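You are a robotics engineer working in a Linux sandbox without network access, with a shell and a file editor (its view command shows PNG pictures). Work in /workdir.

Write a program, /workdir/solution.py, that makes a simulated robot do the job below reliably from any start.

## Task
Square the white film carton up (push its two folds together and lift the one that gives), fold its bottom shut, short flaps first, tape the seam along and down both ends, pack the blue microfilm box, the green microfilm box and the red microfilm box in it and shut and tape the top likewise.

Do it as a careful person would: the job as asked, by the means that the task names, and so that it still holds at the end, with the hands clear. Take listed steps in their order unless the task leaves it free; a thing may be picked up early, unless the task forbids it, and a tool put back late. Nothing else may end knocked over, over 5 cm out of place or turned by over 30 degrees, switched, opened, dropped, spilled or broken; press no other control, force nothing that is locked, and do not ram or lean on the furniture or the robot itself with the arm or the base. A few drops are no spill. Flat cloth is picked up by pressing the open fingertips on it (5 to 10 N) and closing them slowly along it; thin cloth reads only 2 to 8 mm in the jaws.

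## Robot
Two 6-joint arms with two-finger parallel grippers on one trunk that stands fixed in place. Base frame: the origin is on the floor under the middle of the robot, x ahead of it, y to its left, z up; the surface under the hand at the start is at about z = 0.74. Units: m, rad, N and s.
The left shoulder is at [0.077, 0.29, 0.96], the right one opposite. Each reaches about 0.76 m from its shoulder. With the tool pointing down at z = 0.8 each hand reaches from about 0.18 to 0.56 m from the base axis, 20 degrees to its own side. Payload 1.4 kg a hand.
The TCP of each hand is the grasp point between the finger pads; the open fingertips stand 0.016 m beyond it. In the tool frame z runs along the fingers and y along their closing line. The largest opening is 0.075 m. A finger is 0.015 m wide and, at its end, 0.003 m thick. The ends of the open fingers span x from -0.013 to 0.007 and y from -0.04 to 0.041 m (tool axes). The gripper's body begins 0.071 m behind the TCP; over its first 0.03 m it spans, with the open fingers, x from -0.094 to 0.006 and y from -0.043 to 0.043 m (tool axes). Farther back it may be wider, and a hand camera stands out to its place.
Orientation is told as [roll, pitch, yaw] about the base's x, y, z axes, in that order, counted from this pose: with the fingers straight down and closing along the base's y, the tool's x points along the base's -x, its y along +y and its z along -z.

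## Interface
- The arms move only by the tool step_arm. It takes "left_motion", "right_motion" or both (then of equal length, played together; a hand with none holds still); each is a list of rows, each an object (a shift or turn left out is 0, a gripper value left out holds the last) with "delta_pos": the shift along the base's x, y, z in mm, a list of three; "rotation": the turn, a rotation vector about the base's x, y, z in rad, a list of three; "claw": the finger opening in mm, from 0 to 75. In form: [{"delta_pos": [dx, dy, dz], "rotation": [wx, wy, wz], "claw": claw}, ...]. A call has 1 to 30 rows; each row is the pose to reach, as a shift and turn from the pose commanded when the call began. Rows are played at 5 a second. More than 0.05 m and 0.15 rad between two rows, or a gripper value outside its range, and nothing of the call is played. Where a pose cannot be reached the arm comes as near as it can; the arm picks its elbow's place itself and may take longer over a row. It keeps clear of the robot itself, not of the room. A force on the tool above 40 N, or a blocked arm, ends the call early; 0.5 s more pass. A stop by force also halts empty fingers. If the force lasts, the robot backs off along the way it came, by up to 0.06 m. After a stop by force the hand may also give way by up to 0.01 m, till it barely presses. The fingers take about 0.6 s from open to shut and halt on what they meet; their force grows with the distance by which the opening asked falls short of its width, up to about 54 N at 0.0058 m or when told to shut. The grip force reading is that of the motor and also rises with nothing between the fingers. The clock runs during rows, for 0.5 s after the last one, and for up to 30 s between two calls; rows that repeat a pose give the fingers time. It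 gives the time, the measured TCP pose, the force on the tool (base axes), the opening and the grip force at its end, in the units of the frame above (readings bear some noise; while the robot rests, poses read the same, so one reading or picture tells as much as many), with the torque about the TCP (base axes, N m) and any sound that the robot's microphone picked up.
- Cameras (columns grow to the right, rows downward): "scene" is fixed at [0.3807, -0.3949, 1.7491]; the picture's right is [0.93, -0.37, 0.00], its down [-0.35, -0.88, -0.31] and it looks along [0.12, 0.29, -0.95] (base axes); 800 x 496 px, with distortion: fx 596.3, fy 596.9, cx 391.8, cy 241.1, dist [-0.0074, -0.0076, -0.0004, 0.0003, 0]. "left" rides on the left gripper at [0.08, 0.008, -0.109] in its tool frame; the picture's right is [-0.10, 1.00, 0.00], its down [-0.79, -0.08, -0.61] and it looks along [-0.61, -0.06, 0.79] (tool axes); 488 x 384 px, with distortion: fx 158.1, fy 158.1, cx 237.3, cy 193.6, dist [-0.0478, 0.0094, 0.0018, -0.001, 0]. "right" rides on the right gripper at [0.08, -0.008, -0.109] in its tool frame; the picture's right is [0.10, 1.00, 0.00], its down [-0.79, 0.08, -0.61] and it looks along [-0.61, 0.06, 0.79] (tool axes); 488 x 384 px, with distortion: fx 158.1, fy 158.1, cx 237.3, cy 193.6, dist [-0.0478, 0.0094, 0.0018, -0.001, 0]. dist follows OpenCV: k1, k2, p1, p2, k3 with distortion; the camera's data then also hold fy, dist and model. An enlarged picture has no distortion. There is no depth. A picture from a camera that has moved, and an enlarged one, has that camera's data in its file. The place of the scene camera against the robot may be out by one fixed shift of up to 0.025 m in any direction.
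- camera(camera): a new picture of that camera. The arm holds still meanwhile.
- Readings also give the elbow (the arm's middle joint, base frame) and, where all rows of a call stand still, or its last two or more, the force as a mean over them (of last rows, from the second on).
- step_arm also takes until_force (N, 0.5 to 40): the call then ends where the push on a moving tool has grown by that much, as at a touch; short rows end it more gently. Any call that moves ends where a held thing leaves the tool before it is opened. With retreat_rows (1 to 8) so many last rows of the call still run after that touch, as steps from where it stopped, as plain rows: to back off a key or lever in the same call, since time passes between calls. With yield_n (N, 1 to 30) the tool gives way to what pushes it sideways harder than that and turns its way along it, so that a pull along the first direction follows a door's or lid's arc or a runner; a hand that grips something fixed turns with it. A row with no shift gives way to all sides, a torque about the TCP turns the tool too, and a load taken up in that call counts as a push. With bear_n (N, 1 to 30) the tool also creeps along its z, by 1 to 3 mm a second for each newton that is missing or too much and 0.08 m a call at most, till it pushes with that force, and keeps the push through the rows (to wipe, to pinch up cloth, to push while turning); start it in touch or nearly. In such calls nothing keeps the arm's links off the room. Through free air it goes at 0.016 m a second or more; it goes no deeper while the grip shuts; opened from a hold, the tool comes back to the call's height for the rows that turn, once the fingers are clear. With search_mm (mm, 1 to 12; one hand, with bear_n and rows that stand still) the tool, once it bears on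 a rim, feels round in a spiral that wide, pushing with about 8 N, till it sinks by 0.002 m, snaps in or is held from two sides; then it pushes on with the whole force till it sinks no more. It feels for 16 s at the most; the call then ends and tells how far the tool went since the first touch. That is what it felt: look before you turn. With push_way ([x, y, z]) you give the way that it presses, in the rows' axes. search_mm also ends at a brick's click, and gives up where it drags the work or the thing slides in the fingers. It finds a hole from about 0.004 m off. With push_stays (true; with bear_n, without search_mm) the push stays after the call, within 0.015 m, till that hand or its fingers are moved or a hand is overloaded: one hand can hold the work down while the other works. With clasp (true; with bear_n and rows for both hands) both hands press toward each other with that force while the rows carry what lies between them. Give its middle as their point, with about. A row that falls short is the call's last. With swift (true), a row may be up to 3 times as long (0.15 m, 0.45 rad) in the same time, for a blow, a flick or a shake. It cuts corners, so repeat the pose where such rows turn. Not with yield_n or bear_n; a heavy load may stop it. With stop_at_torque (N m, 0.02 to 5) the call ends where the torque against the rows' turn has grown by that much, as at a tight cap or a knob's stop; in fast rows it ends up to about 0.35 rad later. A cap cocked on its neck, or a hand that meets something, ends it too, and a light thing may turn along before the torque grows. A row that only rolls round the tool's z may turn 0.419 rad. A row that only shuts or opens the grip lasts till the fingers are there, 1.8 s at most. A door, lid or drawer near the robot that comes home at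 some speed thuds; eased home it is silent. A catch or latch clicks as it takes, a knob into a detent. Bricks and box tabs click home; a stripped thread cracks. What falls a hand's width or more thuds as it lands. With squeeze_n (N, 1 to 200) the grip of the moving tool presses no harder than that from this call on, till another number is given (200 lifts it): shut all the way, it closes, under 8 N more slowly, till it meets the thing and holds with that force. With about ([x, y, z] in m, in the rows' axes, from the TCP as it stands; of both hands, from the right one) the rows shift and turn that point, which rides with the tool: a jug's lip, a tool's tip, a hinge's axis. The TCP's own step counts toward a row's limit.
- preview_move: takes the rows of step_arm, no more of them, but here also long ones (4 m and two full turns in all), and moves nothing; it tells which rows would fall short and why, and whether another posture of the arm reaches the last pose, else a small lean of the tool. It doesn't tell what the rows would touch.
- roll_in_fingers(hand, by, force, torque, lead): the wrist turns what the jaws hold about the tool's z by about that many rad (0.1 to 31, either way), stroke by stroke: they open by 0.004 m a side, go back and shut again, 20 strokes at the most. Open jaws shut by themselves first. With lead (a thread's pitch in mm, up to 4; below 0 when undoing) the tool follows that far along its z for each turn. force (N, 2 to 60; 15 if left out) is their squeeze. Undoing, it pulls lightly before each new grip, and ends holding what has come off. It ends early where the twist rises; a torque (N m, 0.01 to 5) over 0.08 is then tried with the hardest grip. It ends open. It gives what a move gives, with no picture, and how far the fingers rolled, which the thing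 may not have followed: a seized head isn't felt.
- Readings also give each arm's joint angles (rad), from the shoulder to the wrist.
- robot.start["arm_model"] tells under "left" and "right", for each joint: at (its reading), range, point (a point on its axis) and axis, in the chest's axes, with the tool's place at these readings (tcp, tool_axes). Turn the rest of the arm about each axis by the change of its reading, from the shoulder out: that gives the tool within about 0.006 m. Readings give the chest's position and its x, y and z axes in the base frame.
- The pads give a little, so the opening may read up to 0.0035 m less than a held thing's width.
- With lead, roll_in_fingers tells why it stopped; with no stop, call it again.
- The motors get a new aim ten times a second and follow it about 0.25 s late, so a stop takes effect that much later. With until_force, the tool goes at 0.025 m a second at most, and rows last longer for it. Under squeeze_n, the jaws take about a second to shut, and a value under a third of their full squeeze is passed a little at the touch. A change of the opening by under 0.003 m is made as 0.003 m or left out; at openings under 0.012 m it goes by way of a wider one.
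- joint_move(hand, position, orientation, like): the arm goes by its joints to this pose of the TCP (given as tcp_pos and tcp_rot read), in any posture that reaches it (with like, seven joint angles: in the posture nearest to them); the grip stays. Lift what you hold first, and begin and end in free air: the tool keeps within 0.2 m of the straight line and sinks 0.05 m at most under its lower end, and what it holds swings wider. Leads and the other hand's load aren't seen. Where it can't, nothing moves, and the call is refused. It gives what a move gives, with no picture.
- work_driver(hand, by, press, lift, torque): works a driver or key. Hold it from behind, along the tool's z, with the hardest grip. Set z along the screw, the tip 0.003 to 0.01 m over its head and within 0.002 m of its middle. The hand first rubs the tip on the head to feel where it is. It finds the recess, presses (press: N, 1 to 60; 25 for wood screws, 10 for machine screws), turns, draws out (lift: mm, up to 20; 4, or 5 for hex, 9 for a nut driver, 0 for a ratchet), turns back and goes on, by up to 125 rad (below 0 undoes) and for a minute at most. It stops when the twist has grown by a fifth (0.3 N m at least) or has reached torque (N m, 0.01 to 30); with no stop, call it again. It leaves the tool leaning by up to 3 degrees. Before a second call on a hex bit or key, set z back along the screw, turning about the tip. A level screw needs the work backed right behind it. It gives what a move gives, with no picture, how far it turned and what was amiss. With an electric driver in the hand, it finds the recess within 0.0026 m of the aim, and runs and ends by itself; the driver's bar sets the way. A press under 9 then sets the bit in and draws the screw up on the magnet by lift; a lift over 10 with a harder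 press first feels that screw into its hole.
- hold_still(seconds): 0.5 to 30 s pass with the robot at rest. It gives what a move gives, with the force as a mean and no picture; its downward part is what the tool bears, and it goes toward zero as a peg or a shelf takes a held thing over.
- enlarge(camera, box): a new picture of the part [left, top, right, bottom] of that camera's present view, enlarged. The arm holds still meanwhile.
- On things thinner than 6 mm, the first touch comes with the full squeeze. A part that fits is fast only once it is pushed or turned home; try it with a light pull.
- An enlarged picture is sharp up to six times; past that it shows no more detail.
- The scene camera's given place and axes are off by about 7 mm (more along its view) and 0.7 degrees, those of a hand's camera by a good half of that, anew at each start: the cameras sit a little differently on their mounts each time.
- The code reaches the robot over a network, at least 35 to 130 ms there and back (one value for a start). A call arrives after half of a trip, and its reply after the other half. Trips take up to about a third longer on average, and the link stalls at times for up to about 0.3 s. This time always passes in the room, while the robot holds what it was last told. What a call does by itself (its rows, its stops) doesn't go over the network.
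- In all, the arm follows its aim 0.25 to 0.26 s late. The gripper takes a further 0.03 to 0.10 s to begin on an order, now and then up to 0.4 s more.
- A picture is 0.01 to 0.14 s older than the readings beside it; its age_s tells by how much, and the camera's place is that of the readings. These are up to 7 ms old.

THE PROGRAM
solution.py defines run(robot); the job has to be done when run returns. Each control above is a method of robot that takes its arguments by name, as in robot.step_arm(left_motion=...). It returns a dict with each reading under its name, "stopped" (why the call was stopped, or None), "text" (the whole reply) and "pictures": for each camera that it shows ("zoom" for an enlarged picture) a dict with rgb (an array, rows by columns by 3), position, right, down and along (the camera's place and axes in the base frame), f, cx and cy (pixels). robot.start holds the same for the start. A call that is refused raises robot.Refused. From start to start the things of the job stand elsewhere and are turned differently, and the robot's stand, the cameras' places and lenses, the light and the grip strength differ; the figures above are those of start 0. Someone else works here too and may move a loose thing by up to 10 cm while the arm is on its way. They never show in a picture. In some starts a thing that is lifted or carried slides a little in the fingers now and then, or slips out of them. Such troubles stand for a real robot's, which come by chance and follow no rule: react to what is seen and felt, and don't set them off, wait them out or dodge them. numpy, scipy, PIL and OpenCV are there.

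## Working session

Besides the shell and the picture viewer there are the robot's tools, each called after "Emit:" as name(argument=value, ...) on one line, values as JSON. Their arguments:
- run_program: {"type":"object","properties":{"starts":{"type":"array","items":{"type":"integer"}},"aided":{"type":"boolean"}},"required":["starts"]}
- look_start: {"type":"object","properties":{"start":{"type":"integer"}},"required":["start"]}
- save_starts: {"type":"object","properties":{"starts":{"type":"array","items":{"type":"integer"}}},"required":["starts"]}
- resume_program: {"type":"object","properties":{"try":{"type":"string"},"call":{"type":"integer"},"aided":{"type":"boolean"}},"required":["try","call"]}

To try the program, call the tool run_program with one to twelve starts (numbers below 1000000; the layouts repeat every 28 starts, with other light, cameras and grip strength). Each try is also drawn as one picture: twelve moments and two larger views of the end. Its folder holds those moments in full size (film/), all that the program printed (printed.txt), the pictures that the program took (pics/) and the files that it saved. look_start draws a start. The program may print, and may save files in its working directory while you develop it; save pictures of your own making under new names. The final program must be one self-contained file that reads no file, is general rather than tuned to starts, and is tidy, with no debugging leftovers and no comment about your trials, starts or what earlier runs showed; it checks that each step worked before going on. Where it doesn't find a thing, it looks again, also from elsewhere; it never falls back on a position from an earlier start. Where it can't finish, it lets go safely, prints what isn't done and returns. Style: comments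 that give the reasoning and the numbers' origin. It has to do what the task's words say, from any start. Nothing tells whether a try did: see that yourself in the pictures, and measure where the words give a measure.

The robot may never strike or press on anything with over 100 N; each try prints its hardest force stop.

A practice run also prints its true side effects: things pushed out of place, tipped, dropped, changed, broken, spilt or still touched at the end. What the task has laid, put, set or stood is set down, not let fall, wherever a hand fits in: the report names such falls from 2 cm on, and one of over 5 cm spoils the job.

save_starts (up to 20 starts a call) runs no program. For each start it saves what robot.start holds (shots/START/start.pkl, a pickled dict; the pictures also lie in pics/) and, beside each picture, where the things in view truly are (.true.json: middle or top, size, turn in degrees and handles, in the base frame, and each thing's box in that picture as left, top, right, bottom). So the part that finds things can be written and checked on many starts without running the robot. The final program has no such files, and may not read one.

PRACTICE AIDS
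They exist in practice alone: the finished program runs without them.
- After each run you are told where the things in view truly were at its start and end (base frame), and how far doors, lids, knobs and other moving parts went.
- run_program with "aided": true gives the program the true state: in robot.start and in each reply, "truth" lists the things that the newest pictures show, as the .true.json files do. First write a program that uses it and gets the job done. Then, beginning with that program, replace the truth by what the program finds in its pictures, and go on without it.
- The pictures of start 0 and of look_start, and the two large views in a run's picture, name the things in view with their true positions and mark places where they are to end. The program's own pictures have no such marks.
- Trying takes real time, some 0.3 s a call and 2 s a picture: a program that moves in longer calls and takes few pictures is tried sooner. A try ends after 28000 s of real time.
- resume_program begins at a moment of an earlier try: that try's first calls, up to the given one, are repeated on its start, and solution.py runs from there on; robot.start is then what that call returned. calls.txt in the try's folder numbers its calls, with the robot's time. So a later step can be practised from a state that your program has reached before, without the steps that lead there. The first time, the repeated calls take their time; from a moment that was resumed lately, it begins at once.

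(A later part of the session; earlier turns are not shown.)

Emit:
run_program(starts=[153,155,156,157,158,159,160,161,162,163])

```text
start 153: the program ran to its end; ended at 315 s after 229 calls; force stops 0; side effects: none; picture: runs/102_start153/film.png
truly, at the start (base frame, m): blue microfilm box middle [0.422, 0.045, 0.789], turned -108.0 degrees; white film carton inside top [0.423, -0.189, 0.828], turned -75.0 degrees; green microfilm box middle [0.566, 0.087, 0.789], turned -91.0 degrees; red microfilm box middle [0.665, 0.041, 0.789], turned -72.0 degrees; white film carton left bottom flap middle [0.37, -0.167, 0.749], turned to 0.0 degrees (shut 90.0, open 0.0); white film carton front bottom flap middle [0.375, -0.202, 0.742], turned to 0.0 degrees (shut 90.0, open 0.0); white film carton left wall middle [0.464, -0.142, 0.749], turned to 2.0 degrees (shut 90.0, open 0.0); white film carton back bottom flap middle [0.419, -0.366, 0.752], turned to 0.0 degrees (shut 90.0, open 0.0); white film carton left top flap middle [0.559, -0.117, 0.749], turned to 0.0 degrees (shut 90.0, open 0.0); white film carton right bottom flap middle [0.432, -0.399, 0.745], turned to -0.0 degrees (shut 90.0, open 0.0); white film carton back wall middle [0.517, -0.34, 0.752], turned to 178.0 degrees (shut 90.0, open 0.0); white film carton front top flap middle [0.571, -0.15, 0.742], turned to 0.0 degrees (shut 90.0, open 0.0); white film carton right wall middle [0.526, -0.374, 0.745], turned to 2.0 degrees (shut 90.0, open 0.0); white film carton back top flap middle [0.615, -0.314, 0.752], turned to 0.0 degrees (shut 90.0, open 0.0)
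truly, at the end (base frame, m): white film carton middle [0.473, -0.176, 0.742], turned -75.0 degrees; blue microfilm box middle [0.471, 0.335, 0.789], turned -92.0 degrees; white film carton inside top [0.423, -0.189, 0.828], turned -75.0 degrees; green microfilm box middle [0.388, 0.338, 0.789], turned -92.0 degrees; red microfilm box middle [0.665, 0.041, 0.789], turned -72.0 degrees; white film carton back bottom flap middle [0.419, -0.366, 0.752], turned to 0.0 degrees (shut 90.0, open 0.0); white film carton right bottom flap middle [0.432, -0.399, 0.745], turned to -0.0 degrees (shut 90.0, open 0.0); white film carton front bottom flap middle [0.375, -0.202, 0.742], turned to 0.0 degrees (shut 90.0, open 0.0); white film carton back wall middle [0.517, -0.34, 0.752], turned to 178.0 degrees (shut 90.0, open 0.0); white film carton right wall middle [0.526, -0.374, 0.745], turned to 2.0 degrees (shut 90.0, open 0.0); white film carton left bottom flap middle [0.37, -0.167, 0.749], turned to 0.0 degrees (shut 90.0, open 0.0); white film carton left wall middle [0.464, -0.142, 0.749], turned to 2.0 degrees (shut 90.0, open 0.0); white film carton back top flap middle [0.615, -0.314, 0.752], turned to 0.0 degrees (shut 90.0, open 0.0); white film carton right top flap middle [0.62, -0.349, 0.745], turned to -0.0 degrees (shut 90.0, open 0.0)
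truly, parts that move: white film carton left bottom flap turns from 90 (shut) to 0 (open) degrees: 0 at the start, 0 to 0 on the way, 0 at the end; white film carton front bottom flap turns from 90 (shut) to 0 (open) degrees: 0 at the start, 0 to 0 on the way, 0 at the end; white film carton left wall turns from 90 (shut) to 0 (open) degrees: 2 at the start, 2 to 2 on the way, 2 at the end; white film carton back bottom flap turns from 90 (shut) to 0 (open) degrees: 0 at the start, 0 to 0 on the way, 0 at the end; white film carton left top flap turns from 90 (shut) to 0 (open) degrees: 0 at the start, 0 to 0 on the way, 0 at the end; white film carton right bottom flap turns from 90 (shut) to 0 (open) degrees: -0 at the start, -0 to -0 on the way, -0 at the end; white film carton back wall turns from 90 (shut) to 0 (open) degrees: 178 at the start, 178 to 178 on the way, 178 at the end; white film carton front top flap turns from 90 (shut) to 0 (open) degrees: 0 at the start, 0 to 0 on the way, 0 at the end
Trouble with moving the boxes aside: the red box could not be gripped.
Trouble with moving the boxes aside: the red box could not be gripped.
Trouble with moving the boxes aside: the red box could not be gripped.
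Trouble with moving the boxes aside: the red box could not be gripped.
Not done: moving the boxes aside; squaring the carton; standing it bottom up; folding the bottom shut; taping the bottom; laying the carton on its side; standing it upright; packing the boxes; folding the top shut; taping the top.

start 155: the program ran to its end; ended at 1190 s after 557 calls; force stops 0; side effects: none; picture: runs/102_start155/film.png
truly, at the start (base frame, m): white film carton middle [0.439, -0.175, 0.742], turned -102.0 degrees; blue microfilm box middle [0.449, 0.213, 0.789], turned 163.0 degrees; white film carton inside top [0.388, -0.164, 0.828], turned -102.0 degrees; green microfilm box middle [0.494, 0.057, 0.789], turned 91.0 degrees; red microfilm box middle [0.356, 0.07, 0.789], turned -162.0 degrees; white film carton left bottom flap middle [0.351, -0.12, 0.749], turned to 0.0 degrees (shut 90.0, open 0.0); white film carton front bottom flap middle [0.34, -0.153, 0.742], turned to 0.0 degrees (shut 90.0, open 0.0); white film carton left wall middle [0.446, -0.141, 0.749], turned to 2.0 degrees (shut 90.0, open 0.0); white film carton back bottom flap middle [0.304, -0.319, 0.752], turned to 0.0 degrees (shut 90.0, open 0.0); white film carton back wall middle [0.403, -0.341, 0.752], turned to 178.0 degrees (shut 90.0, open 0.0); white film carton left top flap middle [0.542, -0.161, 0.749], turned to 0.0 degrees (shut 90.0, open 0.0); white film carton front top flap middle [0.538, -0.197, 0.742], turned to 0.0 degrees (shut 90.0, open 0.0); white film carton back top flap middle [0.502, -0.363, 0.752], turned to 0.0 degrees (shut 90.0, open 0.0)
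truly, at the end (base frame, m): white film carton middle [0.517, -0.164, 0.8], turned -87.0 degrees; red microfilm box middle [0.412, -0.11, 0.796], turned 3.0 degrees; white film carton right top flap middle [0.435, -0.248, 0.854], turned to 90.0 degrees (shut 90.0, open 0.0); white film carton right wall middle [0.438, -0.291, 0.8], turned to 89.3 degrees (shut 90.0, open 0.0); white film carton back top flap middle [0.387, -0.173, 0.858], turned to 90.3 degrees (shut 90.0, open 0.0); white film carton back wall middle [0.344, -0.176, 0.8], turned to 90.7 degrees (shut 90.0, open 0.0); white film carton front top flap middle [0.474, -0.166, 0.858], turned to 90.2 degrees (shut 90.0, open 0.0); red tape gun middle [0.412, -0.632, 0.769], turned 11.0 degrees; white film carton left top flap middle [0.426, -0.091, 0.854], turned to 90.0 degrees (shut 90.0, open 0.0); white film carton left wall middle [0.423, -0.048, 0.8], turned to 89.3 degrees (shut 90.0, open 0.0)
truly, parts that move: white film carton left bottom flap turns from 90 (shut) to 0 (open) degrees: 0 at the start, 0 to 102.3 on the way, 89.7 at the end; white film carton front bottom flap turns from 90 (shut) to 0 (open) degrees: 0 at the start, -0.3 to 90.3 on the way, 90 at the end; white film carton left wall turns from 90 (shut) to 0 (open) degrees: 2 at the start, 2 to 134.3 on the way, 89.3 at the end; white film carton back bottom flap turns from 90 (shut) to 0 (open) degrees: 0 at the start, -13.4 to 90.3 on the way, 90.1 at the end; white film carton back wall turns from 90 (shut) to 0 (open) degrees: 178 at the start, 45.7 to 178 on the way, 90.7 at the end; white film carton left top flap turns from 90 (shut) to 0 (open) degrees: 0 at the start, 0 to 95.1 on the way, 90 at the end; white film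 carton front top flap turns from 90 (shut) to 0 (open) degrees: 0 at the start, -13.6 to 90.3 on the way, 90.2 at the end; white film carton back top flap turns from 90 (shut) to 0 (open) degrees: 0 at the start, -0.3 to 90.3 on the way, 90.3 at the end
The carton is packed, shut and taped.

start 156: the program ran to its end; ended at 1195 s after 568 calls; force stops 0; side effects: none; picture: runs/102_start156/film.png
truly, at the start (base frame, m): white film carton middle [0.413, -0.063, 0.742], turned -85.0 degrees; blue microfilm box middle [0.476, 0.282, 0.789], turned 83.0 degrees; white film carton inside top [0.361, -0.067, 0.828], turned -85.0 degrees; green microfilm box middle [0.288, 0.125, 0.789], turned 18.0 degrees; red microfilm box middle [0.371, 0.253, 0.789], turned 146.0 degrees; white film carton left bottom flap middle [0.312, -0.036, 0.749], turned to 0.0 degrees (shut 90.0, open 0.0); white film carton front bottom flap middle [0.312, -0.072, 0.742], turned to 0.0 degrees (shut 90.0, open 0.0); white film carton left wall middle [0.409, -0.028, 0.749], turned to 2.0 degrees (shut 90.0, open 0.0); white film carton back bottom flap middle [0.327, -0.241, 0.752], turned to 0.0 degrees (shut 90.0, open 0.0); white film carton back wall middle [0.428, -0.232, 0.752], turned to 178.0 degrees (shut 90.0, open 0.0); white film carton left top flap middle [0.506, -0.019, 0.749], turned to 0.0 degrees (shut 90.0, open 0.0); white film carton front top flap middle [0.513, -0.053, 0.742], turned to 0.0 degrees (shut 90.0, open 0.0); white film carton back top flap middle [0.529, -0.223, 0.752], turned to 0.0 degrees (shut 90.0, open 0.0)
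truly, at the end (base frame, m): white film carton middle [0.503, -0.171, 0.8], turned -87.0 degrees; red microfilm box middle [0.4, -0.113, 0.796], turned -178.0 degrees; white film carton right top flap middle [0.42, -0.253, 0.854], turned to 90.0 degrees (shut 90.0, open 0.0); white film carton right wall middle [0.422, -0.296, 0.8], turned to 90.7 degrees (shut 90.0, open 0.0); red tape gun middle [0.407, -0.447, 0.769], turned 27.0 degrees; white film carton back top flap middle [0.372, -0.176, 0.858], turned to 90.3 degrees (shut 90.0, open 0.0); white film carton back wall middle [0.329, -0.178, 0.8], turned to 89.3 degrees (shut 90.0, open 0.0); white film carton front top flap middle [0.46, -0.173, 0.858], turned to 90.1 degrees (shut 90.0, open 0.0); white film carton left top flap middle [0.412, -0.096, 0.854], turned to 90.0 degrees (shut 90.0, open 0.0); white film carton left wall middle [0.41, -0.053, 0.8], turned to 90.7 degrees (shut 90.0, open 0.0)
truly, parts that move: white film carton left bottom flap turns from 90 (shut) to 0 (open) degrees: 0 at the start, 0 to 101 on the way, 89.7 at the end; white film carton front bottom flap turns from 90 (shut) to 0 (open) degrees: 0 at the start, -0.5 to 90.3 on the way, 90 at the end; white film carton left wall turns from 90 (shut) to 0 (open) degrees: 2 at the start, 2 to 134.5 on the way, 90.7 at the end; white film carton back bottom flap turns from 90 (shut) to 0 (open) degrees: 0 at the start, -12.1 to 90.3 on the way, 90 at the end; white film carton back wall turns from 90 (shut) to 0 (open) degrees: 178 at the start, 45.5 to 178 on the way, 89.3 at the end; white film carton left top flap turns from 90 (shut) to 0 (open) degrees: 0 at the start, -0.4 to 94.6 on the way, 90 at the end; white film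 carton front top flap turns from 90 (shut) to 0 (open) degrees: 0 at the start, -14.4 to 90.3 on the way, 90.1 at the end; white film carton back top flap turns from 90 (shut) to 0 (open) degrees: 0 at the start, -0.4 to 90.3 on the way, 90.3 at the end
The carton is packed, shut and taped.

start 157: the program ran to its end; ended at 1186 s after 556 calls; force stops 0; side effects: none; picture: runs/102_start157/film.png
truly, at the start (base frame, m): blue microfilm box middle [0.399, 0.298, 0.789], turned 108.0 degrees; white film carton inside top [0.411, -0.033, 0.828], turned -98.0 degrees; green microfilm box middle [0.367, 0.154, 0.789], turned 35.0 degrees; red microfilm box middle [0.536, 0.299, 0.789], turned -79.0 degrees; white film carton left bottom flap middle [0.371, 0.009, 0.749], turned to 0.0 degrees (shut 90.0, open 0.0); white film carton front bottom flap middle [0.362, -0.025, 0.742], turned to 0.0 degrees (shut 90.0, open 0.0); white film carton back bottom flap middle [0.338, -0.194, 0.752], turned to 0.0 degrees (shut 90.0, open 0.0); white film carton left wall middle [0.468, -0.005, 0.749], turned to 2.0 degrees (shut 90.0, open 0.0); white film carton right bottom flap middle [0.337, -0.229, 0.745], turned to -0.0 degrees (shut 90.0, open 0.0); white film carton back wall middle [0.438, -0.208, 0.752], turned to 178.0 degrees (shut 90.0, open 0.0); white film carton left top flap middle [0.564, -0.02, 0.749], turned to 0.0 degrees (shut 90.0, open 0.0); white film carton front top flap middle [0.563, -0.055, 0.742], turned to 0.0 degrees (shut 90.0, open 0.0); white film carton back top flap middle [0.538, -0.223, 0.752], turned to 0.0 degrees (shut 90.0, open 0.0)
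truly, at the end (base frame, m): white film carton middle [0.505, -0.168, 0.8], turned -87.0 degrees; red microfilm box middle [0.401, -0.107, 0.796], turned 2.0 degrees; white film carton right top flap middle [0.424, -0.249, 0.854], turned to 90.0 degrees (shut 90.0, open 0.0); white film carton right wall middle [0.425, -0.292, 0.8], turned to 91.2 degrees (shut 90.0, open 0.0); white film carton back top flap middle [0.375, -0.171, 0.858], turned to 90.3 degrees (shut 90.0, open 0.0); white film carton back wall middle [0.332, -0.173, 0.8], turned to 88.8 degrees (shut 90.0, open 0.0); red tape gun middle [0.479, -0.416, 0.769], turned 0.0 degrees; white film carton front top flap middle [0.462, -0.17, 0.858], turned to 90.1 degrees (shut 90.0, open 0.0); white film carton left top flap middle [0.413, -0.092, 0.854], turned to 90.0 degrees (shut 90.0, open 0.0); white film carton left wall middle [0.412, -0.049, 0.8], turned to 91.2 degrees (shut 90.0, open 0.0)
truly, parts that move: white film carton left bottom flap turns from 90 (shut) to 0 (open) degrees: 0 at the start, 0 to 103.1 on the way, 89.7 at the end; white film carton front bottom flap turns from 90 (shut) to 0 (open) degrees: 0 at the start, -0.9 to 90.3 on the way, 90 at the end; white film carton back bottom flap turns from 90 (shut) to 0 (open) degrees: 0 at the start, -13.4 to 90.3 on the way, 90 at the end; white film carton left wall turns from 90 (shut) to 0 (open) degrees: 2 at the start, 2 to 134.6 on the way, 91.2 at the end; white film carton right bottom flap turns from 90 (shut) to 0 (open) degrees: -0 at the start, -0 to 102 on the way, 89.7 at the end; white film carton back wall turns from 90 (shut) to 0 (open) degrees: 178 at the start, 45.4 to 178 on the way, 88.8 at the end; white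 film carton left top flap turns from 90 (shut) to 0 (open) degrees: 0 at the start, 0 to 95.6 on the way, 90 at the end; white film carton front top flap turns from 90 (shut) to 0 (open) degrees: 0 at the start, -14.3 to 90.3 on the way, 90.1 at the end
The carton is packed, shut and taped.

start 158: the program ran to its end; ended at 1631 s after 789 calls; force stops 0; side effects: none; picture: runs/102_start158/film.png
truly, at the start (base frame, m): white film carton middle [0.49, -0.165, 0.742], turned -90.0 degrees; blue microfilm box middle [0.598, 0.175, 0.789], turned 159.0 degrees; white film carton inside top [0.438, -0.165, 0.828], turned -90.0 degrees; green microfilm box middle [0.369, 0.087, 0.789], turned 62.0 degrees; red microfilm box middle [0.611, 0.024, 0.789], turned 95.0 degrees; white film carton left bottom flap middle [0.393, -0.13, 0.749], turned to 0.0 degrees (shut 90.0, open 0.0); white film carton front bottom flap middle [0.389, -0.165, 0.742], turned to 0.0 degrees (shut 90.0, open 0.0); white film carton left wall middle [0.49, -0.13, 0.749], turned to 2.0 degrees (shut 90.0, open 0.0); white film carton back bottom flap middle [0.389, -0.335, 0.752], turned to 0.0 degrees (shut 90.0, open 0.0); white film carton back wall middle [0.49, -0.335, 0.752], turned to 178.0 degrees (shut 90.0, open 0.0); white film carton left top flap middle [0.587, -0.13, 0.749], turned to 0.0 degrees (shut 90.0, open 0.0); white film carton front top flap middle [0.591, -0.165, 0.742], turned to 0.0 degrees (shut 90.0, open 0.0); white film carton back top flap middle [0.591, -0.335, 0.752], turned to 0.0 degrees (shut 90.0, open 0.0)
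truly, at the end (base frame, m): white film carton middle [0.513, -0.152, 0.8], turned -85.0 degrees; red microfilm box middle [0.407, -0.099, 0.796], turned -175.0 degrees; white film carton right top flap middle [0.433, -0.237, 0.854], turned to 89.9 degrees (shut 90.0, open 0.0); white film carton right wall middle [0.436, -0.28, 0.8], turned to 90.3 degrees (shut 90.0, open 0.0); white film carton back top flap middle [0.383, -0.162, 0.858], turned to 90.2 degrees (shut 90.0, open 0.0); white film carton back wall middle [0.34, -0.166, 0.8], turned to 89.7 degrees (shut 90.0, open 0.0); white film carton front top flap middle [0.47, -0.156, 0.858], turned to 90.1 degrees (shut 90.0, open 0.0); white film carton left top flap middle [0.419, -0.081, 0.854], turned to 89.9 degrees (shut 90.0, open 0.0); red tape gun middle [0.484, -0.6, 0.769], turned 9.0 degrees; white film carton left bottom flap middle [0.419, -0.081, 0.745], turned to 89.7 degrees (shut 90.0, open 0.0); white film carton left wall middle [0.416, -0.037, 0.8], turned to 90.3 degrees (shut 90.0, open 0.0)
truly, parts that move: white film carton left bottom flap turns from 90 (shut) to 0 (open) degrees: 0 at the start, 0 to 103.3 on the way, 89.7 at the end; white film carton front bottom flap turns from 90 (shut) to 0 (open) degrees: 0 at the start, -1 to 90.3 on the way, 90 at the end; white film carton left wall turns from 90 (shut) to 0 (open) degrees: 2 at the start, 2 to 133.6 on the way, 90.3 at the end; white film carton back bottom flap turns from 90 (shut) to 0 (open) degrees: 0 at the start, -12 to 90.3 on the way, 90 at the end; white film carton back wall turns from 90 (shut) to 0 (open) degrees: 178 at the start, 46.4 to 178 on the way, 89.7 at the end; white film carton left top flap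 turns from 90 (shut) to 0 (open) degrees: 0 at the start, 0 to 95.4 on the way, 89.9 at the end; white film carton front top flap turns from 90 (shut) to 0 (open) degrees: 0 at the start, -13.4 to 90.3 on the way, 90.1 at the end; white film carton back top flap turns from 90 (shut) to 0 (open) degrees: 0 at the start, 0 to 90.3 on the way, 90.2 at the end
Trouble with taping the top: the tape has not taken all along.
Trouble with taping the top: the right arm does not get where it should.
Trouble with taping the top: the right arm does not get where it should.
Trouble with taping the top: the right arm does not get where it should.
Not done: taping the top.

start 159: the program ran to its end; ended at 1184 s after 562 calls; force stops 0; side effects: none; picture: runs/102_start159/film.png
truly, at the start (base frame, m): white film carton middle [0.44, -0.182, 0.742], turned -84.0 degrees; blue microfilm box middle [0.407, 0.163, 0.789], turned -13.0 degrees; white film carton inside top [0.388, -0.187, 0.828], turned -84.0 degrees; green microfilm box middle [0.456, 0.026, 0.789], turned -47.0 degrees; red microfilm box middle [0.57, 0.226, 0.789], turned 107.0 degrees; white film carton left bottom flap middle [0.34, -0.157, 0.749], turned to 0.0 degrees (shut 90.0, open 0.0); white film carton front bottom flap middle [0.339, -0.192, 0.742], turned to 0.0 degrees (shut 90.0, open 0.0); white film carton left wall middle [0.437, -0.147, 0.749], turned to 2.0 degrees (shut 90.0, open 0.0); white film carton back bottom flap middle [0.356, -0.361, 0.752], turned to 0.0 degrees (shut 90.0, open 0.0); white film carton right bottom flap middle [0.363, -0.395, 0.745], turned to -0.0 degrees (shut 90.0, open 0.0); white film carton left top flap middle [0.534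, -0.137, 0.749], turned to 0.0 degrees (shut 90.0, open 0.0); white film carton back wall middle [0.457, -0.351, 0.752], turned to 178.0 degrees (shut 90.0, open 0.0); white film carton front top flap middle [0.541, -0.172, 0.742], turned to 0.0 degrees (shut 90.0, open 0.0); white film carton right wall middle [0.46, -0.386, 0.745], turned to 2.0 degrees (shut 90.0, open 0.0)
truly, at the end (base frame, m): white film carton middle [0.521, -0.164, 0.8], turned -88.0 degrees; red microfilm box middle [0.416, -0.108, 0.796], turned -178.0 degrees; white film carton right top flap middle [0.436, -0.246, 0.854], turned to 90.0 degrees (shut 90.0, open 0.0); white film carton right wall middle [0.438, -0.289, 0.8], turned to 89.4 degrees (shut 90.0, open 0.0); white film carton back top flap middle [0.39, -0.17, 0.858], turned to 90.3 degrees (shut 90.0, open 0.0); white film carton back wall middle [0.347, -0.171, 0.8], turned to 90.6 degrees (shut 90.0, open 0.0); white film carton front top flap middle [0.478, -0.165, 0.858], turned to 90.1 degrees (shut 90.0, open 0.0); red tape gun middle [0.497, -0.561, 0.769], turned 30.0 degrees; white film carton left top flap middle [0.432, -0.089, 0.854], turned to 90.0 degrees (shut 90.0, open 0.0); white film carton left wall middle [0.43, -0.046, 0.8], turned to 89.4 degrees (shut 90.0, open 0.0)
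truly, parts that move: white film carton left bottom flap turns from 90 (shut) to 0 (open) degrees: 0 at the start, 0 to 98.7 on the way, 89.7 at the end; white film carton front bottom flap turns from 90 (shut) to 0 (open) degrees: 0 at the start, -1.6 to 90.3 on the way, 90.1 at the end; white film carton left wall turns from 90 (shut) to 0 (open) degrees: 2 at the start, 2 to 133.8 on the way, 89.4 at the end; white film carton back bottom flap turns from 90 (shut) to 0 (open) degrees: 0 at the start, -15 to 90.3 on the way, 90 at the end; white film carton right bottom flap turns from 90 (shut) to 0 (open) degrees: -0 at the start, -0 to 101.4 on the way, 89.8 at the end; white film carton left top flap turns from 90 (shut) to 0 (open) degrees: 0 at the start, -0.1 to 92.8 on the way, 90 at the end; white film carton back wall turns from 90 (shut) to 0 (open) degrees: 178 at the start, 46.2 to 178 on the way, 90.6 at the end; white film carton front top flap turns from 90 (shut) to 0 (open) degrees: 0 at the start, -14.5 to 90.3 on the way, 90.1 at the end
The carton is packed, shut and taped.

start 160: the program ran to its end; ended at 1320 s after 637 calls; force stops 0; side effects: none; picture: runs/102_start160/film.png
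truly, at the start (base frame, m): blue microfilm box middle [0.407, 0.16, 0.789], turned 9.0 degrees; white film carton inside top [0.386, -0.02, 0.828], turned -100.0 degrees; green microfilm box middle [0.347, 0.227, 0.789], turned 5.0 degrees; red microfilm box middle [0.556, 0.254, 0.789], turned 4.0 degrees; white film carton back bottom flap middle [0.306, -0.178, 0.752], turned to 0.0 degrees (shut 90.0, open 0.0); white film carton front bottom flap middle [0.337, -0.011, 0.742], turned to 0.0 degrees (shut 90.0, open 0.0); white film carton left bottom flap middle [0.348, 0.023, 0.749], turned to 0.0 degrees (shut 90.0, open 0.0); white film carton back wall middle [0.406, -0.196, 0.752], turned to 178.0 degrees (shut 90.0, open 0.0); white film carton left wall middle [0.443, 0.005, 0.749], turned to 2.0 degrees (shut 90.0, open 0.0); white film carton back top flap middle [0.506, -0.215, 0.752], turned to 0.0 degrees (shut 90.0, open 0.0); white film carton front top flap middle [0.537, -0.048, 0.742], turned to 0.0 degrees (shut 90.0, open 0.0); white film carton left top flap middle [0.539, -0.013, 0.749], turned to 0.0 degrees (shut 90.0, open 0.0)
truly, at the end (base frame, m): white film carton middle [0.513, -0.184, 0.8], turned -89.0 degrees; red microfilm box middle [0.412, -0.124, 0.796], turned 1.0 degrees; white film carton right top flap middle [0.428, -0.264, 0.854], turned to 90.0 degrees (shut 90.0, open 0.0); white film carton right wall middle [0.429, -0.308, 0.8], turned to 90.0 degrees (shut 90.0, open 0.0); white film carton back top flap middle [0.383, -0.186, 0.858], turned to 90.3 degrees (shut 90.0, open 0.0); white film carton back wall middle [0.34, -0.187, 0.8], turned to 90.0 degrees (shut 90.0, open 0.0); red tape gun middle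 [0.466, -0.513, 0.769], turned 14.0 degrees; white film carton front top flap middle [0.47, -0.185, 0.858], turned to 90.2 degrees (shut 90.0, open 0.0); white film carton left top flap middle [0.425, -0.107, 0.854], turned to 90.0 degrees (shut 90.0, open 0.0); white film carton left wall middle [0.424, -0.064, 0.8], turned to 90.0 degrees (shut 90.0, open 0.0)
truly, parts that move: white film carton back bottom flap turns from 90 (shut) to 0 (open) degrees: 0 at the start, -13.3 to 90.3 on the way, 90 at the end; white film carton front bottom flap turns from 90 (shut) to 0 (open) degrees: 0 at the start, -0.7 to 90.3 on the way, 90 at the end; white film carton left bottom flap turns from 90 (shut) to 0 (open) degrees: 0 at the start, 0 to 102.6 on the way, 89.7 at the end; white film carton back wall turns from 90 (shut) to 0 (open) degrees: 178 at the start, 45.6 to 178 on the way, 90 at the end; white film carton left wall turns from 90 (shut) to 0 (open) degrees: 2 at the start, 2 to 134.4 on the way, 90 at the end; white film carton back top flap turns from 90 (shut) to 0 (open) degrees: 0 at the start, 0 to 90.3 on the way, 90.3 at the end; white film carton front top flap turns from 90 (shut) to 0 (open) degrees: 0 at the start, -14.2 to 90.3 on the way, 90.2 at the end; white film carton left top flap turns from 90 (shut) to 0 (open) degrees: 0 at the start, -1.3 to 95.2 on the way, 90 at the end
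Trouble with packing the boxes: the red box does not go down into the carton.
Trouble with taping the top: the tape has not taken all along.
The carton is packed, shut and taped.

start 161: the program ran to its end; ended at 1251 s after 570 calls; force stops 0; side effects: none; picture: runs/102_start161/film.png
truly, at the start (base frame, m): white film carton middle [0.355, -0.107, 0.742], turned -98.0 degrees; blue microfilm box middle [0.39, 0.113, 0.789], turned -151.0 degrees; white film carton inside top [0.303, -0.1, 0.828], turned -98.0 degrees; green microfilm box middle [0.376, 0.226, 0.789], turned 35.0 degrees; red microfilm box middle [0.53, 0.061, 0.789], turned -89.0 degrees; white film carton left bottom flap middle [0.264, -0.058, 0.749], turned to 0.0 degrees (shut 90.0, open 0.0); white film carton front bottom flap middle [0.255, -0.092, 0.742], turned to 0.0 degrees (shut 90.0, open 0.0); white film carton left wall middle [0.36, -0.072, 0.749], turned to 2.0 degrees (shut 90.0, open 0.0); white film carton back bottom flap middle [0.23, -0.26, 0.752], turned to 0.0 degrees (shut 90.0, open 0.0); white film carton left top flap middle [0.457, -0.087, 0.749], turned to 0.0 degrees (shut 90.0, open 0.0); white film carton back wall middle [0.33, -0.275, 0.752], turned to 178.0 degrees (shut 90.0, open 0.0); white film carton front top flap middle [0.455, -0.122, 0.742], turned to 0.0 degrees (shut 90.0, open 0.0); white film carton right bottom flap middle [0.229, -0.296, 0.745], turned to -0.0 degrees (shut 90.0, open 0.0); white film carton right wall middle [0.325, -0.31, 0.745], turned to 2.0 degrees (shut 90.0, open 0.0); white film carton back top flap middle [0.431, -0.29, 0.752], turned to 0.0 degrees (shut 90.0, open 0.0); white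 film carton right top flap middle [0.422, -0.324, 0.745], turned to -0.0 degrees (shut 90.0, open 0.0)
truly, at the end (base frame, m): white film carton middle [0.518, -0.168, 0.8], turned -88.0 degrees; red microfilm box middle [0.412, -0.107, 0.796], turned 2.0 degrees; white film carton right top flap middle [0.434, -0.251, 0.854], turned to 90.0 degrees (shut 90.0, open 0.0); white film carton right wall middle [0.435, -0.294, 0.8], turned to 89.5 degrees (shut 90.0, open 0.0); white film carton back top flap middle [0.388, -0.174, 0.858], turned to 90.3 degrees (shut 90.0, open 0.0); white film carton back wall middle [0.344, -0.176, 0.8], turned to 90.5 degrees (shut 90.0, open 0.0); red tape gun middle [0.399, -0.609, 0.769], turned 23.0 degrees; white film carton front top flap middle [0.475, -0.17, 0.858], turned to 90.2 degrees (shut 90.0, open 0.0); white film carton left top flap middle [0.429, -0.093, 0.854], turned to 90.0 degrees (shut 90.0, open 0.0); white film carton left wall middle [0.427, -0.05, 0.8], turned to 89.5 degrees (shut 90.0, open 0.0)
truly, parts that move: white film carton left bottom flap turns from 90 (shut) to 0 (open) degrees: 0 at the start, -0.1 to 99.6 on the way, 89.8 at the end; white film carton front bottom flap turns from 90 (shut) to 0 (open) degrees: 0 at the start, -1 to 90.3 on the way, 90.2 at the end; white film carton left wall turns from 90 (shut) to 0 (open) degrees: 2 at the start, 2 to 134.8 on the way, 89.5 at the end; white film carton back bottom flap turns from 90 (shut) to 0 (open) degrees: 0 at the start, -10.6 to 90.3 on the way, 90.1 at the end; white film carton left top flap turns from 90 (shut) to 0 (open) degrees: 0 at the start, -0.9 to 92.7 on the way, 90 at the end; white film carton back wall turns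 from 90 (shut) to 0 (open) degrees: 178 at the start, 45.2 to 178 on the way, 90.5 at the end; white film carton front top flap turns from 90 (shut) to 0 (open) degrees: 0 at the start, -13.9 to 90.3 on the way, 90.2 at the end; white film carton right bottom flap turns from 90 (shut) to 0 (open) degrees: -0 at the start, -0 to 106.2 on the way, 89.9 at the end
The carton is packed, shut and taped.

start 162: the program ran to its end; ended at 1222 s after 572 calls; force stops 0; side effects: none; picture: runs/102_start162/film.png
truly, at the start (base frame, m): blue microfilm box middle [0.553, 0.131, 0.789], turned -164.0 degrees; white film carton inside top [0.427, -0.093, 0.828], turned -93.0 degrees; green microfilm box middle [0.406, 0.156, 0.789], turned 96.0 degrees; red microfilm box middle [0.549, 0.267, 0.789], turned -142.0 degrees; white film carton left bottom flap middle [0.384, -0.055, 0.749], turned to 0.0 degrees (shut 90.0, open 0.0); white film carton front bottom flap middle [0.378, -0.09, 0.742], turned to 0.0 degrees (shut 90.0, open 0.0); white film carton back bottom flap middle [0.368, -0.259, 0.752], turned to 0.0 degrees (shut 90.0, open 0.0); white film carton left wall middle [0.481, -0.061, 0.749], turned to 2.0 degrees (shut 90.0, open 0.0); white film carton back wall middle [0.469, -0.265, 0.752], turned to 178.0 degrees (shut 90.0, open 0.0); white film carton left top flap middle [0.578, -0.066, 0.749], turned to 0.0 degrees (shut 90.0, open 0.0); white film carton front top flap middle [0.58, -0.101, 0.742], turned to 0.0 degrees (shut 90.0, open 0.0); white film carton back top flap middle [0.57, -0.271, 0.752], turned to 0.0 degrees (shut 90.0, open 0.0)
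truly, at the end (base frame, m): white film carton middle [0.51, -0.17, 0.8], turned -88.0 degrees; red microfilm box middle [0.408, -0.111, 0.796], turned 1.0 degrees; white film carton right wall middle [0.427, -0.294, 0.8], turned to 90.0 degrees (shut 90.0, open 0.0); white film carton right top flap middle [0.426, -0.251, 0.854], turned to 90.0 degrees (shut 90.0, open 0.0); red tape gun middle [0.702, -0.534, 0.769], turned 169.0 degrees; white film carton back top flap middle [0.38, -0.173, 0.858], turned to 90.3 degrees (shut 90.0, open 0.0); white film carton front top flap middle [0.467, -0.171, 0.858], turned to 90.2 degrees (shut 90.0, open 0.0); white film carton back wall middle [0.337, -0.174, 0.8], turned to 90.0 degrees (shut 90.0, open 0.0); white film carton left top flap middle [0.421, -0.093, 0.854], turned to 90.0 degrees (shut 90.0, open 0.0)
truly, parts that move: white film carton left bottom flap turns from 90 (shut) to 0 (open) degrees: 0 at the start, 0 to 101.2 on the way, 89.7 at the end; white film carton front bottom flap turns from 90 (shut) to 0 (open) degrees: 0 at the start, -1.5 to 90.3 on the way, 90 at the end; white film carton back bottom flap turns from 90 (shut) to 0 (open) degrees: 0 at the start, -11.9 to 90.3 on the way, 90 at the end; white film carton left wall turns from 90 (shut) to 0 (open) degrees: 2 at the start, 2 to 133.6 on the way, 90 at the end; white film carton back wall turns from 90 (shut) to 0 (open) degrees: 178 at the start, 46.4 to 178 on the way, 90 at the end; white film carton left top flap turns from 90 (shut) to 0 (open) degrees: 0 at the start, 0 to 95.2 on the way, 90 at the end; white film carton front top flap turns from 90 (shut) to 0 (open) degrees: 0 at the start, -14.1 to 90.3 on the way, 90.2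 at the end; white film carton back top flap turns from 90 (shut) to 0 (open) degrees: 0 at the start, 0 to 90.3 on the way, 90.3 at the end
Trouble with taping the top: a move was cut short: stopped in row 21 (right hand): the held thing left the tool.
Trouble with taping the top: no grip reaches the tape gun.
Trouble with taping the top: no grip reaches the tape gun.
Trouble with taping the top: no grip reaches the tape gun.
Not done: taping the top; putting the tape gun back.

start 163: the program ran to its end; ended at 1186 s after 543 calls; force stops 0; side effects: none; picture: runs/102_start163/film.png
truly, at the start (base frame, m): white film carton middle [0.436, -0.066, 0.742], turned -77.0 degrees; blue microfilm box middle [0.532, 0.347, 0.789], turned 80.0 degrees; white film carton inside top [0.385, -0.078, 0.828], turned -77.0 degrees; green microfilm box middle [0.469, 0.176, 0.789], turned -178.0 degrees; red microfilm box middle [0.662, 0.261, 0.789], turned -124.0 degrees; white film carton left bottom flap middle [0.333, -0.054, 0.749], turned to 0.0 degrees (shut 90.0, open 0.0); white film carton front bottom flap middle [0.337, -0.089, 0.742], turned to 0.0 degrees (shut 90.0, open 0.0); white film carton left wall middle [0.428, -0.032, 0.749], turned to 2.0 degrees (shut 90.0, open 0.0); white film carton back bottom flap middle [0.376, -0.255, 0.752], turned to 0.0 degrees (shut 90.0, open 0.0); white film carton left top flap middle [0.523, -0.01, 0.749], turned to 0.0 degrees (shut 90.0, open 0.0); white film carton front top flap middle [0.535, -0.044, 0.742], turned to 0.0 degrees (shut 90.0, open 0.0); white film carton back wall middle [0.474, -0.232, 0.752], turned to 178.0 degrees (shut 90.0, open 0.0); white film carton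 back top flap middle [0.573, -0.209, 0.752], turned to 0.0 degrees (shut 90.0, open 0.0)
truly, at the end (base frame, m): white film carton middle [0.511, -0.172, 0.8], turned -88.0 degrees; red microfilm box middle [0.407, -0.116, 0.796], turned 3.0 degrees; white film carton right top flap middle [0.426, -0.255, 0.854], turned to 90.0 degrees (shut 90.0, open 0.0); white film carton right wall middle [0.428, -0.298, 0.8], turned to 89.3 degrees (shut 90.0, open 0.0); white film carton back top flap middle [0.38, -0.179, 0.858], turned to 90.3 degrees (shut 90.0, open 0.0); white film carton back wall middle [0.337, -0.181, 0.8], turned to 90.7 degrees (shut 90.0, open 0.0); white film carton front top flap middle [0.467, -0.174, 0.858], turned to 90.1 degrees (shut 90.0, open 0.0); white film carton left top flap middle [0.421, -0.098, 0.854], turned to 90.0 degrees (shut 90.0, open 0.0); red tape gun middle [0.545, -0.463, 0.769], turned 18.0 degrees; white film carton left wall middle [0.419, -0.055, 0.8], turned to 89.3 degrees (shut 90.0, open 0.0)
truly, parts that move: white film carton left bottom flap turns from 90 (shut) to 0 (open) degrees: 0 at the start, 0 to 103 on the way, 89.7 at the end; white film carton front bottom flap turns from 90 (shut) to 0 (open) degrees: 0 at the start, -0.4 to 90.3 on the way, 90 at the end; white film carton left wall turns from 90 (shut) to 0 (open) degrees: 2 at the start, 2 to 134.5 on the way, 89.3 at the end; white film carton back bottom flap turns from 90 (shut) to 0 (open) degrees: 0 at the start, -13.9 to 90.3 on the way, 90 at the end; white film carton left top flap turns from 90 (shut) to 0 (open) degrees: 0 at the start, 0 to 95.5 on the way, 90 at the end; white film carton front top flap turns from 90 (shut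) to 0 (open) degrees: 0 at the start, -14.6 to 90.3 on the way, 90.1 at the end; white film carton back wall turns from 90 (shut) to 0 (open) degrees: 178 at the start, 45.5 to 178 on the way, 90.7 at the end; white film carton back top flap turns from 90 (shut) to 0 (open) degrees: 0 at the start, 0 to 90.3 on the way, 90.3 at the end
The carton is packed, shut and taped.
```

View /workdir/runs/102_start158/film.png

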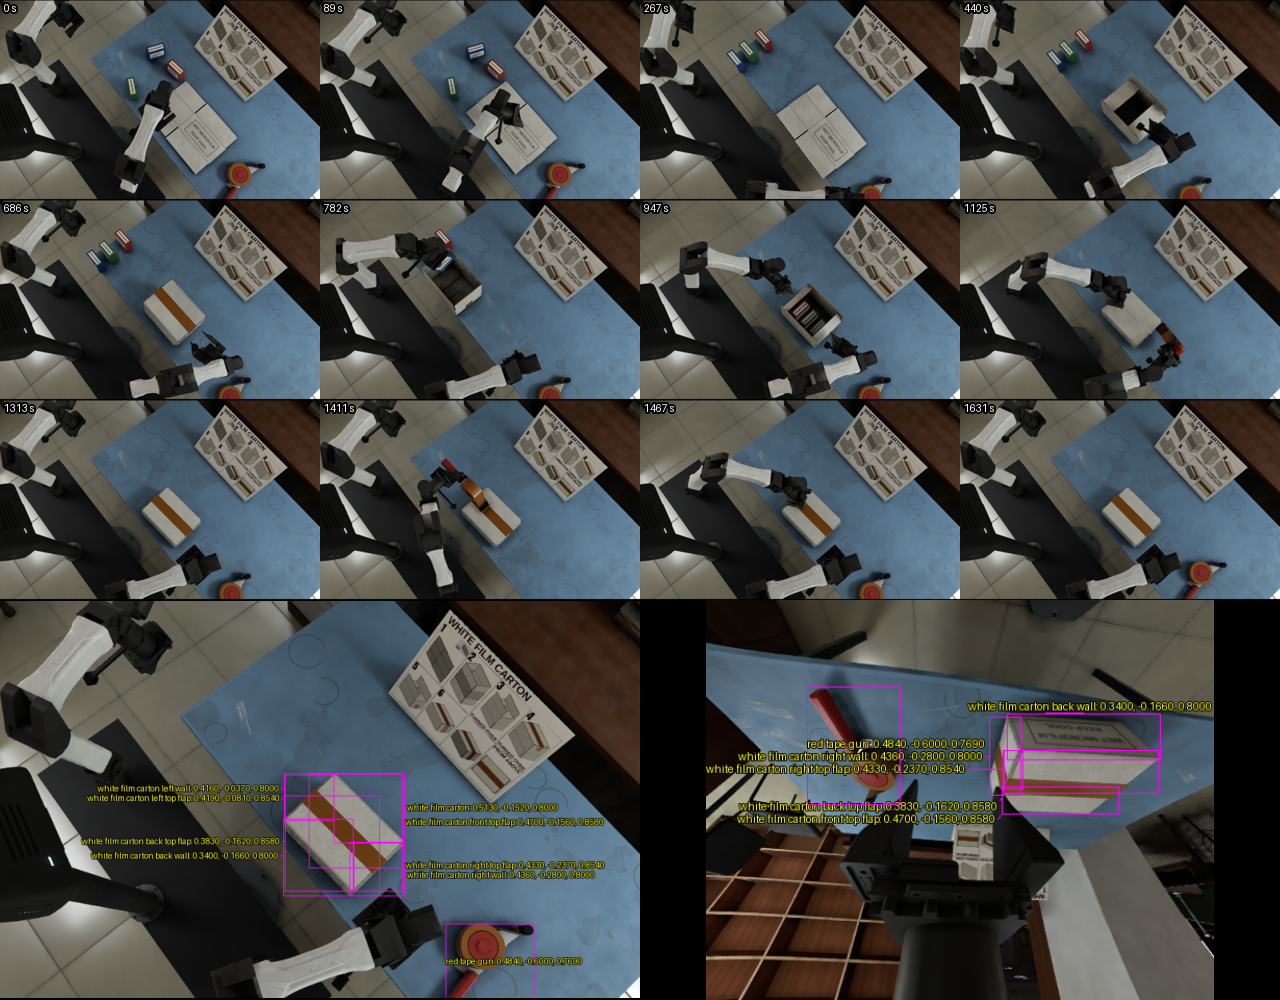

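View /workdir/runs/102_start162/film.png

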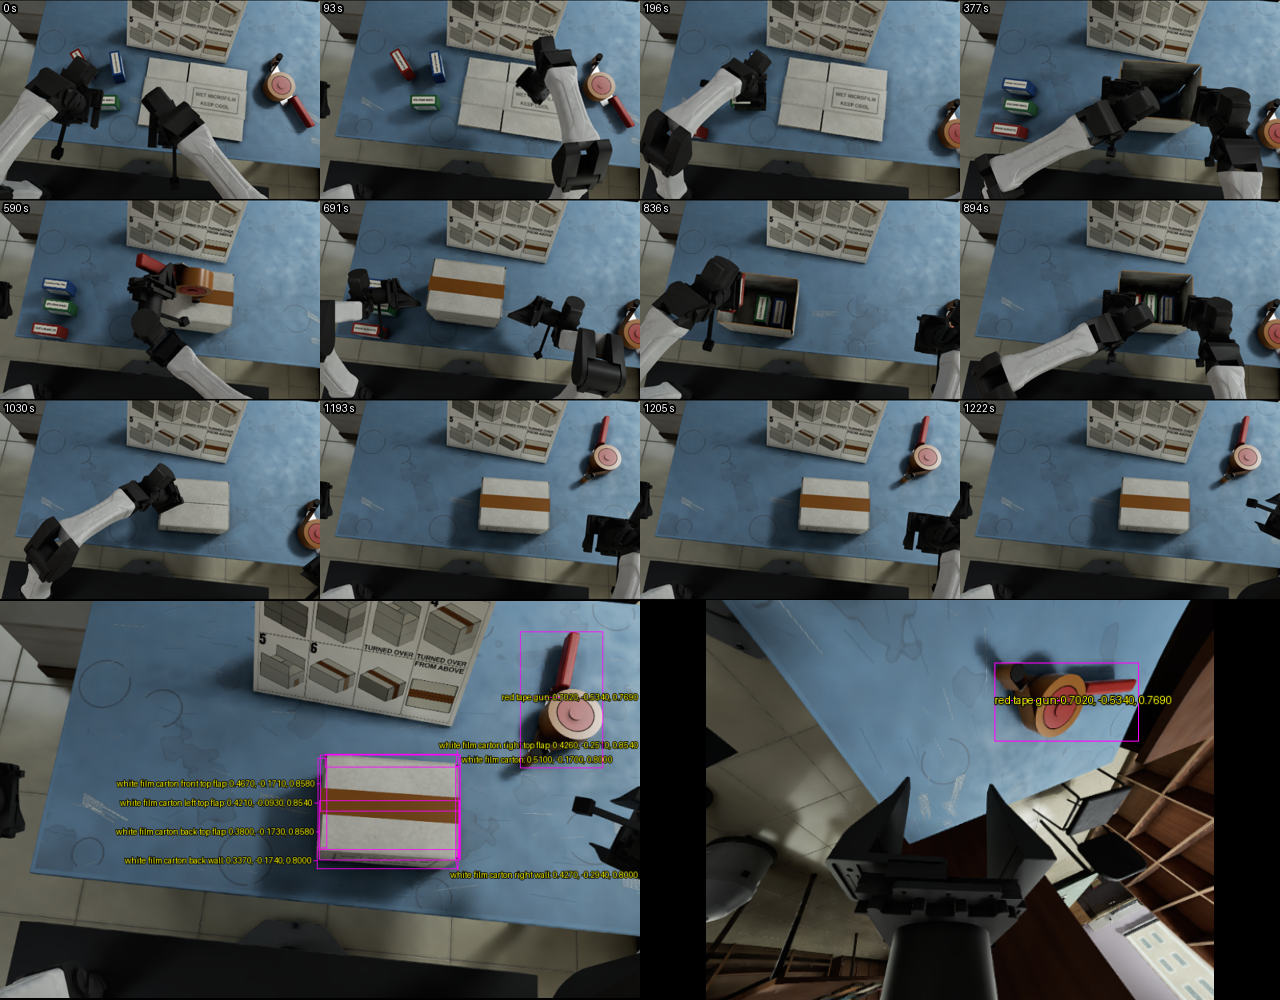

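```bash
cd /workdir && cp solution.py /workdir/old/final_102.py && OPT="{'retry':1}" python3 mk.py && cat dev.py lg.sh sm.sh tl.py
```

```text
import json,pickle,glob,os,sys,time,itertools
from PIL import Image
for f in sorted(glob.glob('/workdir/p/*.py')): exec(compile(open(f).read(),f,'exec'))
if os.path.exists('/workdir/v/a.jpg'): os.remove('/workdir/v/a.jpg')
np.set_printoptions(precision=3, suppress=True, linewidth=220)
def loadpic(path):
    path=path.replace('.png','')
    p=json.load(open(path+'.json')); p['rgb']=np.array(Image.open(path+'.png').convert('RGB')); return p
def start(s): return pickle.load(open(f'/workdir/shots/{s}/start.pkl','rb'))
def last(n=0): return sorted(glob.glob('/workdir/runs/*'),key=os.path.getmtime)[-1-n]
def mont(ims,out,cols=3,w=None,labels=None):
    ims=[np.array(Image.open(i).convert('RGB')) if isinstance(i,str) else i for i in ims]
    w=w or ims[0].shape[1]
    ims=[cv2.resize(i,(w,int(i.shape[0]*w/i.shape[1])),interpolation=cv2.INTER_AREA if w<i.shape[1] else cv2.INTER_CUBIC) for i in ims]
    h=max(i.shape[0] for i in ims); R=(len(ims)+cols-1)//cols
    W=np.zeros((R*h,cols*w,3),np.uint8)
    for k,i in enumerate(ims):
        if i.ndim==2: i=np.dstack([i]*3)
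        i=i.copy()
        if labels: cv2.putText(i,str(labels[k]),(3,14),0,0.5,(255,255,0),1)
        W[k//cols*h:k//cols*h+i.shape[0],k%cols*w:k%cols*w+w]=i
    Image.fromarray(W).save('/workdir/v/'+out,quality=90)
S6=start(6); A={h:Arm(S6,h) for h in HANDS}
def calls(d):
    """all logged calls of a run folder, pictures lazily attached as ['file']"""
    f=open(d+'/calls.pkl','rb'); L=[]
    try:
        while 1: L.append(pickle.load(f))
    except Exception: pass
    F=sorted([p for p in glob.glob(d+'/pics/*.png') if int(os.path.basename(p).split('_')[0])],key=lambda p:int(os.path.basename(p).split('_')[0]))
    C=[c for c in L if c['name'] in ('camera','enlarge')]
    for c,p in (zip(C,F) if L[0]['t']<1 else zip(C[::-1],F[::-1])): c['file']=p
    T={}; R={}
    for c in L:
        c['dir']=d; R={**R,**c['reply']}; c['reply']={**R,'truth':c['reply'].get('truth',[])}
        T=dict(T); T.update({t['name'].replace('white film ',''):t for t in c['reply'].get('truth',[])}); c['truth']=T
    return L
def tool(r,h): return pose(r[h+'_tcp_pos'],Rotation.from_euler('xyz',r[h+'_tcp_rot']).as_matrix()@DOWN)
def undist(p): return cv2.undistort(p['rgb'],np.array([[p['f'],0,p['cx']],[0,p.get('fy',p['f']),p['cy']],[0,0,1]]),np.array(p.get('dist',np.zeros(5)),float))
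def draw(im,v,parts,col=(255,255,0),k=1):
    for q in parts: cv2.polylines(im,[cv2.convexHull(np.int32(16*((np.clip(v.px(q),-2000,2000)+0.5)*k-0.5)))],True,col,1,cv2.LINE_AA,4)
    return im
PAL={'table':(60,110,160),'white':(255,255,255),'blue':(0,0,255),'green':(0,255,0),'red':(255,0,0),'orange':(255,160,0)}
def classes(v):
    im=np.zeros(v.shape+(3,),np.uint8)
    for n,c in PAL.items(): im[v.colour[n]]=c
    im[~v.open]//=2
    return im
def log(*a): print(*a)
def job_at(c,s=6):
    class R: pass
    r=R(); r.start=pickle.load(open(c['dir']+'/start.pk','rb')); b=Job(r); b.reply=c['reply']
    for k,v in pickle.loads(c['belief']).items(): setattr(b,k,Carton(**v[1]) if isinstance(v,tuple) and len(v)==2 and isinstance(v[0],str) and v[0]=='Carton' else v)
    if hasattr(b,'zeros'):
        for h in HANDS: b.arm[h].at=b.model[h].at-b.zeros[h]
    return b
def rundir(r): return sorted(glob.glob('/workdir/runs/%s*'%r))[0]
def pics(r,tag=''): return [c for c in calls(rundir(r)) if 'file' in c and tag in c['tag']]
def view_at(c):
    b=job_at(c); p=loadpic(c['file']); cam=c['file'].split('_')[-1][:-4]
    if not isinstance(b.fix,dict): return b,p,View(p,b.fix if cam=='scene' else np.eye(4),b.bare)
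    return b,p,View(p,b.fix[cam] if cam=='scene' else b.at(cam)@b.fix[cam]@inv(b.read(cam)),b.bare,b.tint.get(cam))
def overlay(c):
    b,p,v=view_at(c); im=undist(p)
    if b.carton is not None: draw(im,v,carton_parts(b.carton),(255,0,0))
    return im
def true_roller(c):
    b=job_at(c); T=c['truth']; t=T['red tape gun']; I=T['carton inside']; top=b.carton.top()
    C=flat_pose(*I['top'][:2],wrap(rad(I['yaw']+90),np.pi),top[2,3])
    G=b.at('right')@inv(TAPING_GRIP)
    x=unit(app(inv(G),t['centre'])-app(inv(G),t['handles'][0])); R=cv2.Rodrigues(np.cross(unit([0.0905,0.017,0]),x))[0]
    return dict(true=1e3*app(inv(C),t['centre']+G[:3,:3]@R@ROLLER),read=1e3*app(inv(top)@G,ROLLER),centre=1e3*app(inv(G),t['centre']),handle=1e3*app(inv(G),t['handles'][0]),carton=1e3*(inv(top)@C)[:2,3],yaw=np.degrees(yaw_of(inv(top)@C)))
# usage: lg.sh [run-prefix] [from-pattern]
if [ -z "$1" ]; then p=$(ls -d /workdir/runs/* | tail -1 | cut -d_ -f1); else p=/workdir/runs/$1; fi
for d in $p*; do echo "##### $(basename $d)"; if [ -n "$2" ]; then sed -n "/$2/,\$p" $d/log.txt; else cat $d/log.txt; fi | grep -v '^  File\|^    [a-z]*\.[a-z_]*(\|\^\^\|~~\|Traceback\|^    raise\|^    ok = \|^$' | cut -c1-260; done
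# summary of runs: sm.sh from-number
for d in /workdir/runs/*; do n=$(basename $d | cut -d_ -f1); if [ $n -ge $1 ] && [ $n -le ${2:-999} ]; then echo "##### $(basename $d) $(grep '^==' $d/log.txt | tail -1)"; grep -B0 'TROUBLE\|STOP\|Failed\|Error\|thud\|of reach' $d/log.txt | grep -v '^    raise' | cut -c1-200 | head -${N:-12}; fi; done
# compact tape log: tl.py run
import sys,re,glob
for d in sorted(glob.glob('/workdir/runs/%s*'%sys.argv[1])):
    print('####',d[-12:]); line=''
    for l in open(d+'/log.txt'):
        m=re.match(r'\s+roller \[(.*?)\] \[(.*?)\] ?(.*)',l)
        if m:
            p=[int(float(x)) for x in m[1].split()]; o=[int(float(x)) for x in m[2].split()]; h=m[3].split('TRUE')[0].strip(); t=re.search(r'TRUE \[(.*?)\]',m[3])
            if h: line+=' %s(%d,%d,%d)'%(''.join(w[0] for w in h.split(', ')),*p)+('T'+str([int(float(x)) for x in t[1].split()]).replace(' ','')+'o'+str(o).replace(' ','') if t else '')
            last=p,o
        elif 'felt' in l: line+=' F'+str(last[0]).replace(' ','')+'T'+str([int(float(x)) for x in re.search(r'\[(.*?)\]',l)[1].split()]).replace(' ','') if '[' in l else ' F'
        elif 'TROUBLE' in l or 'covered' in l:
            print(line,'last',last if line else '','|',l.strip()[:70]); line=''
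```

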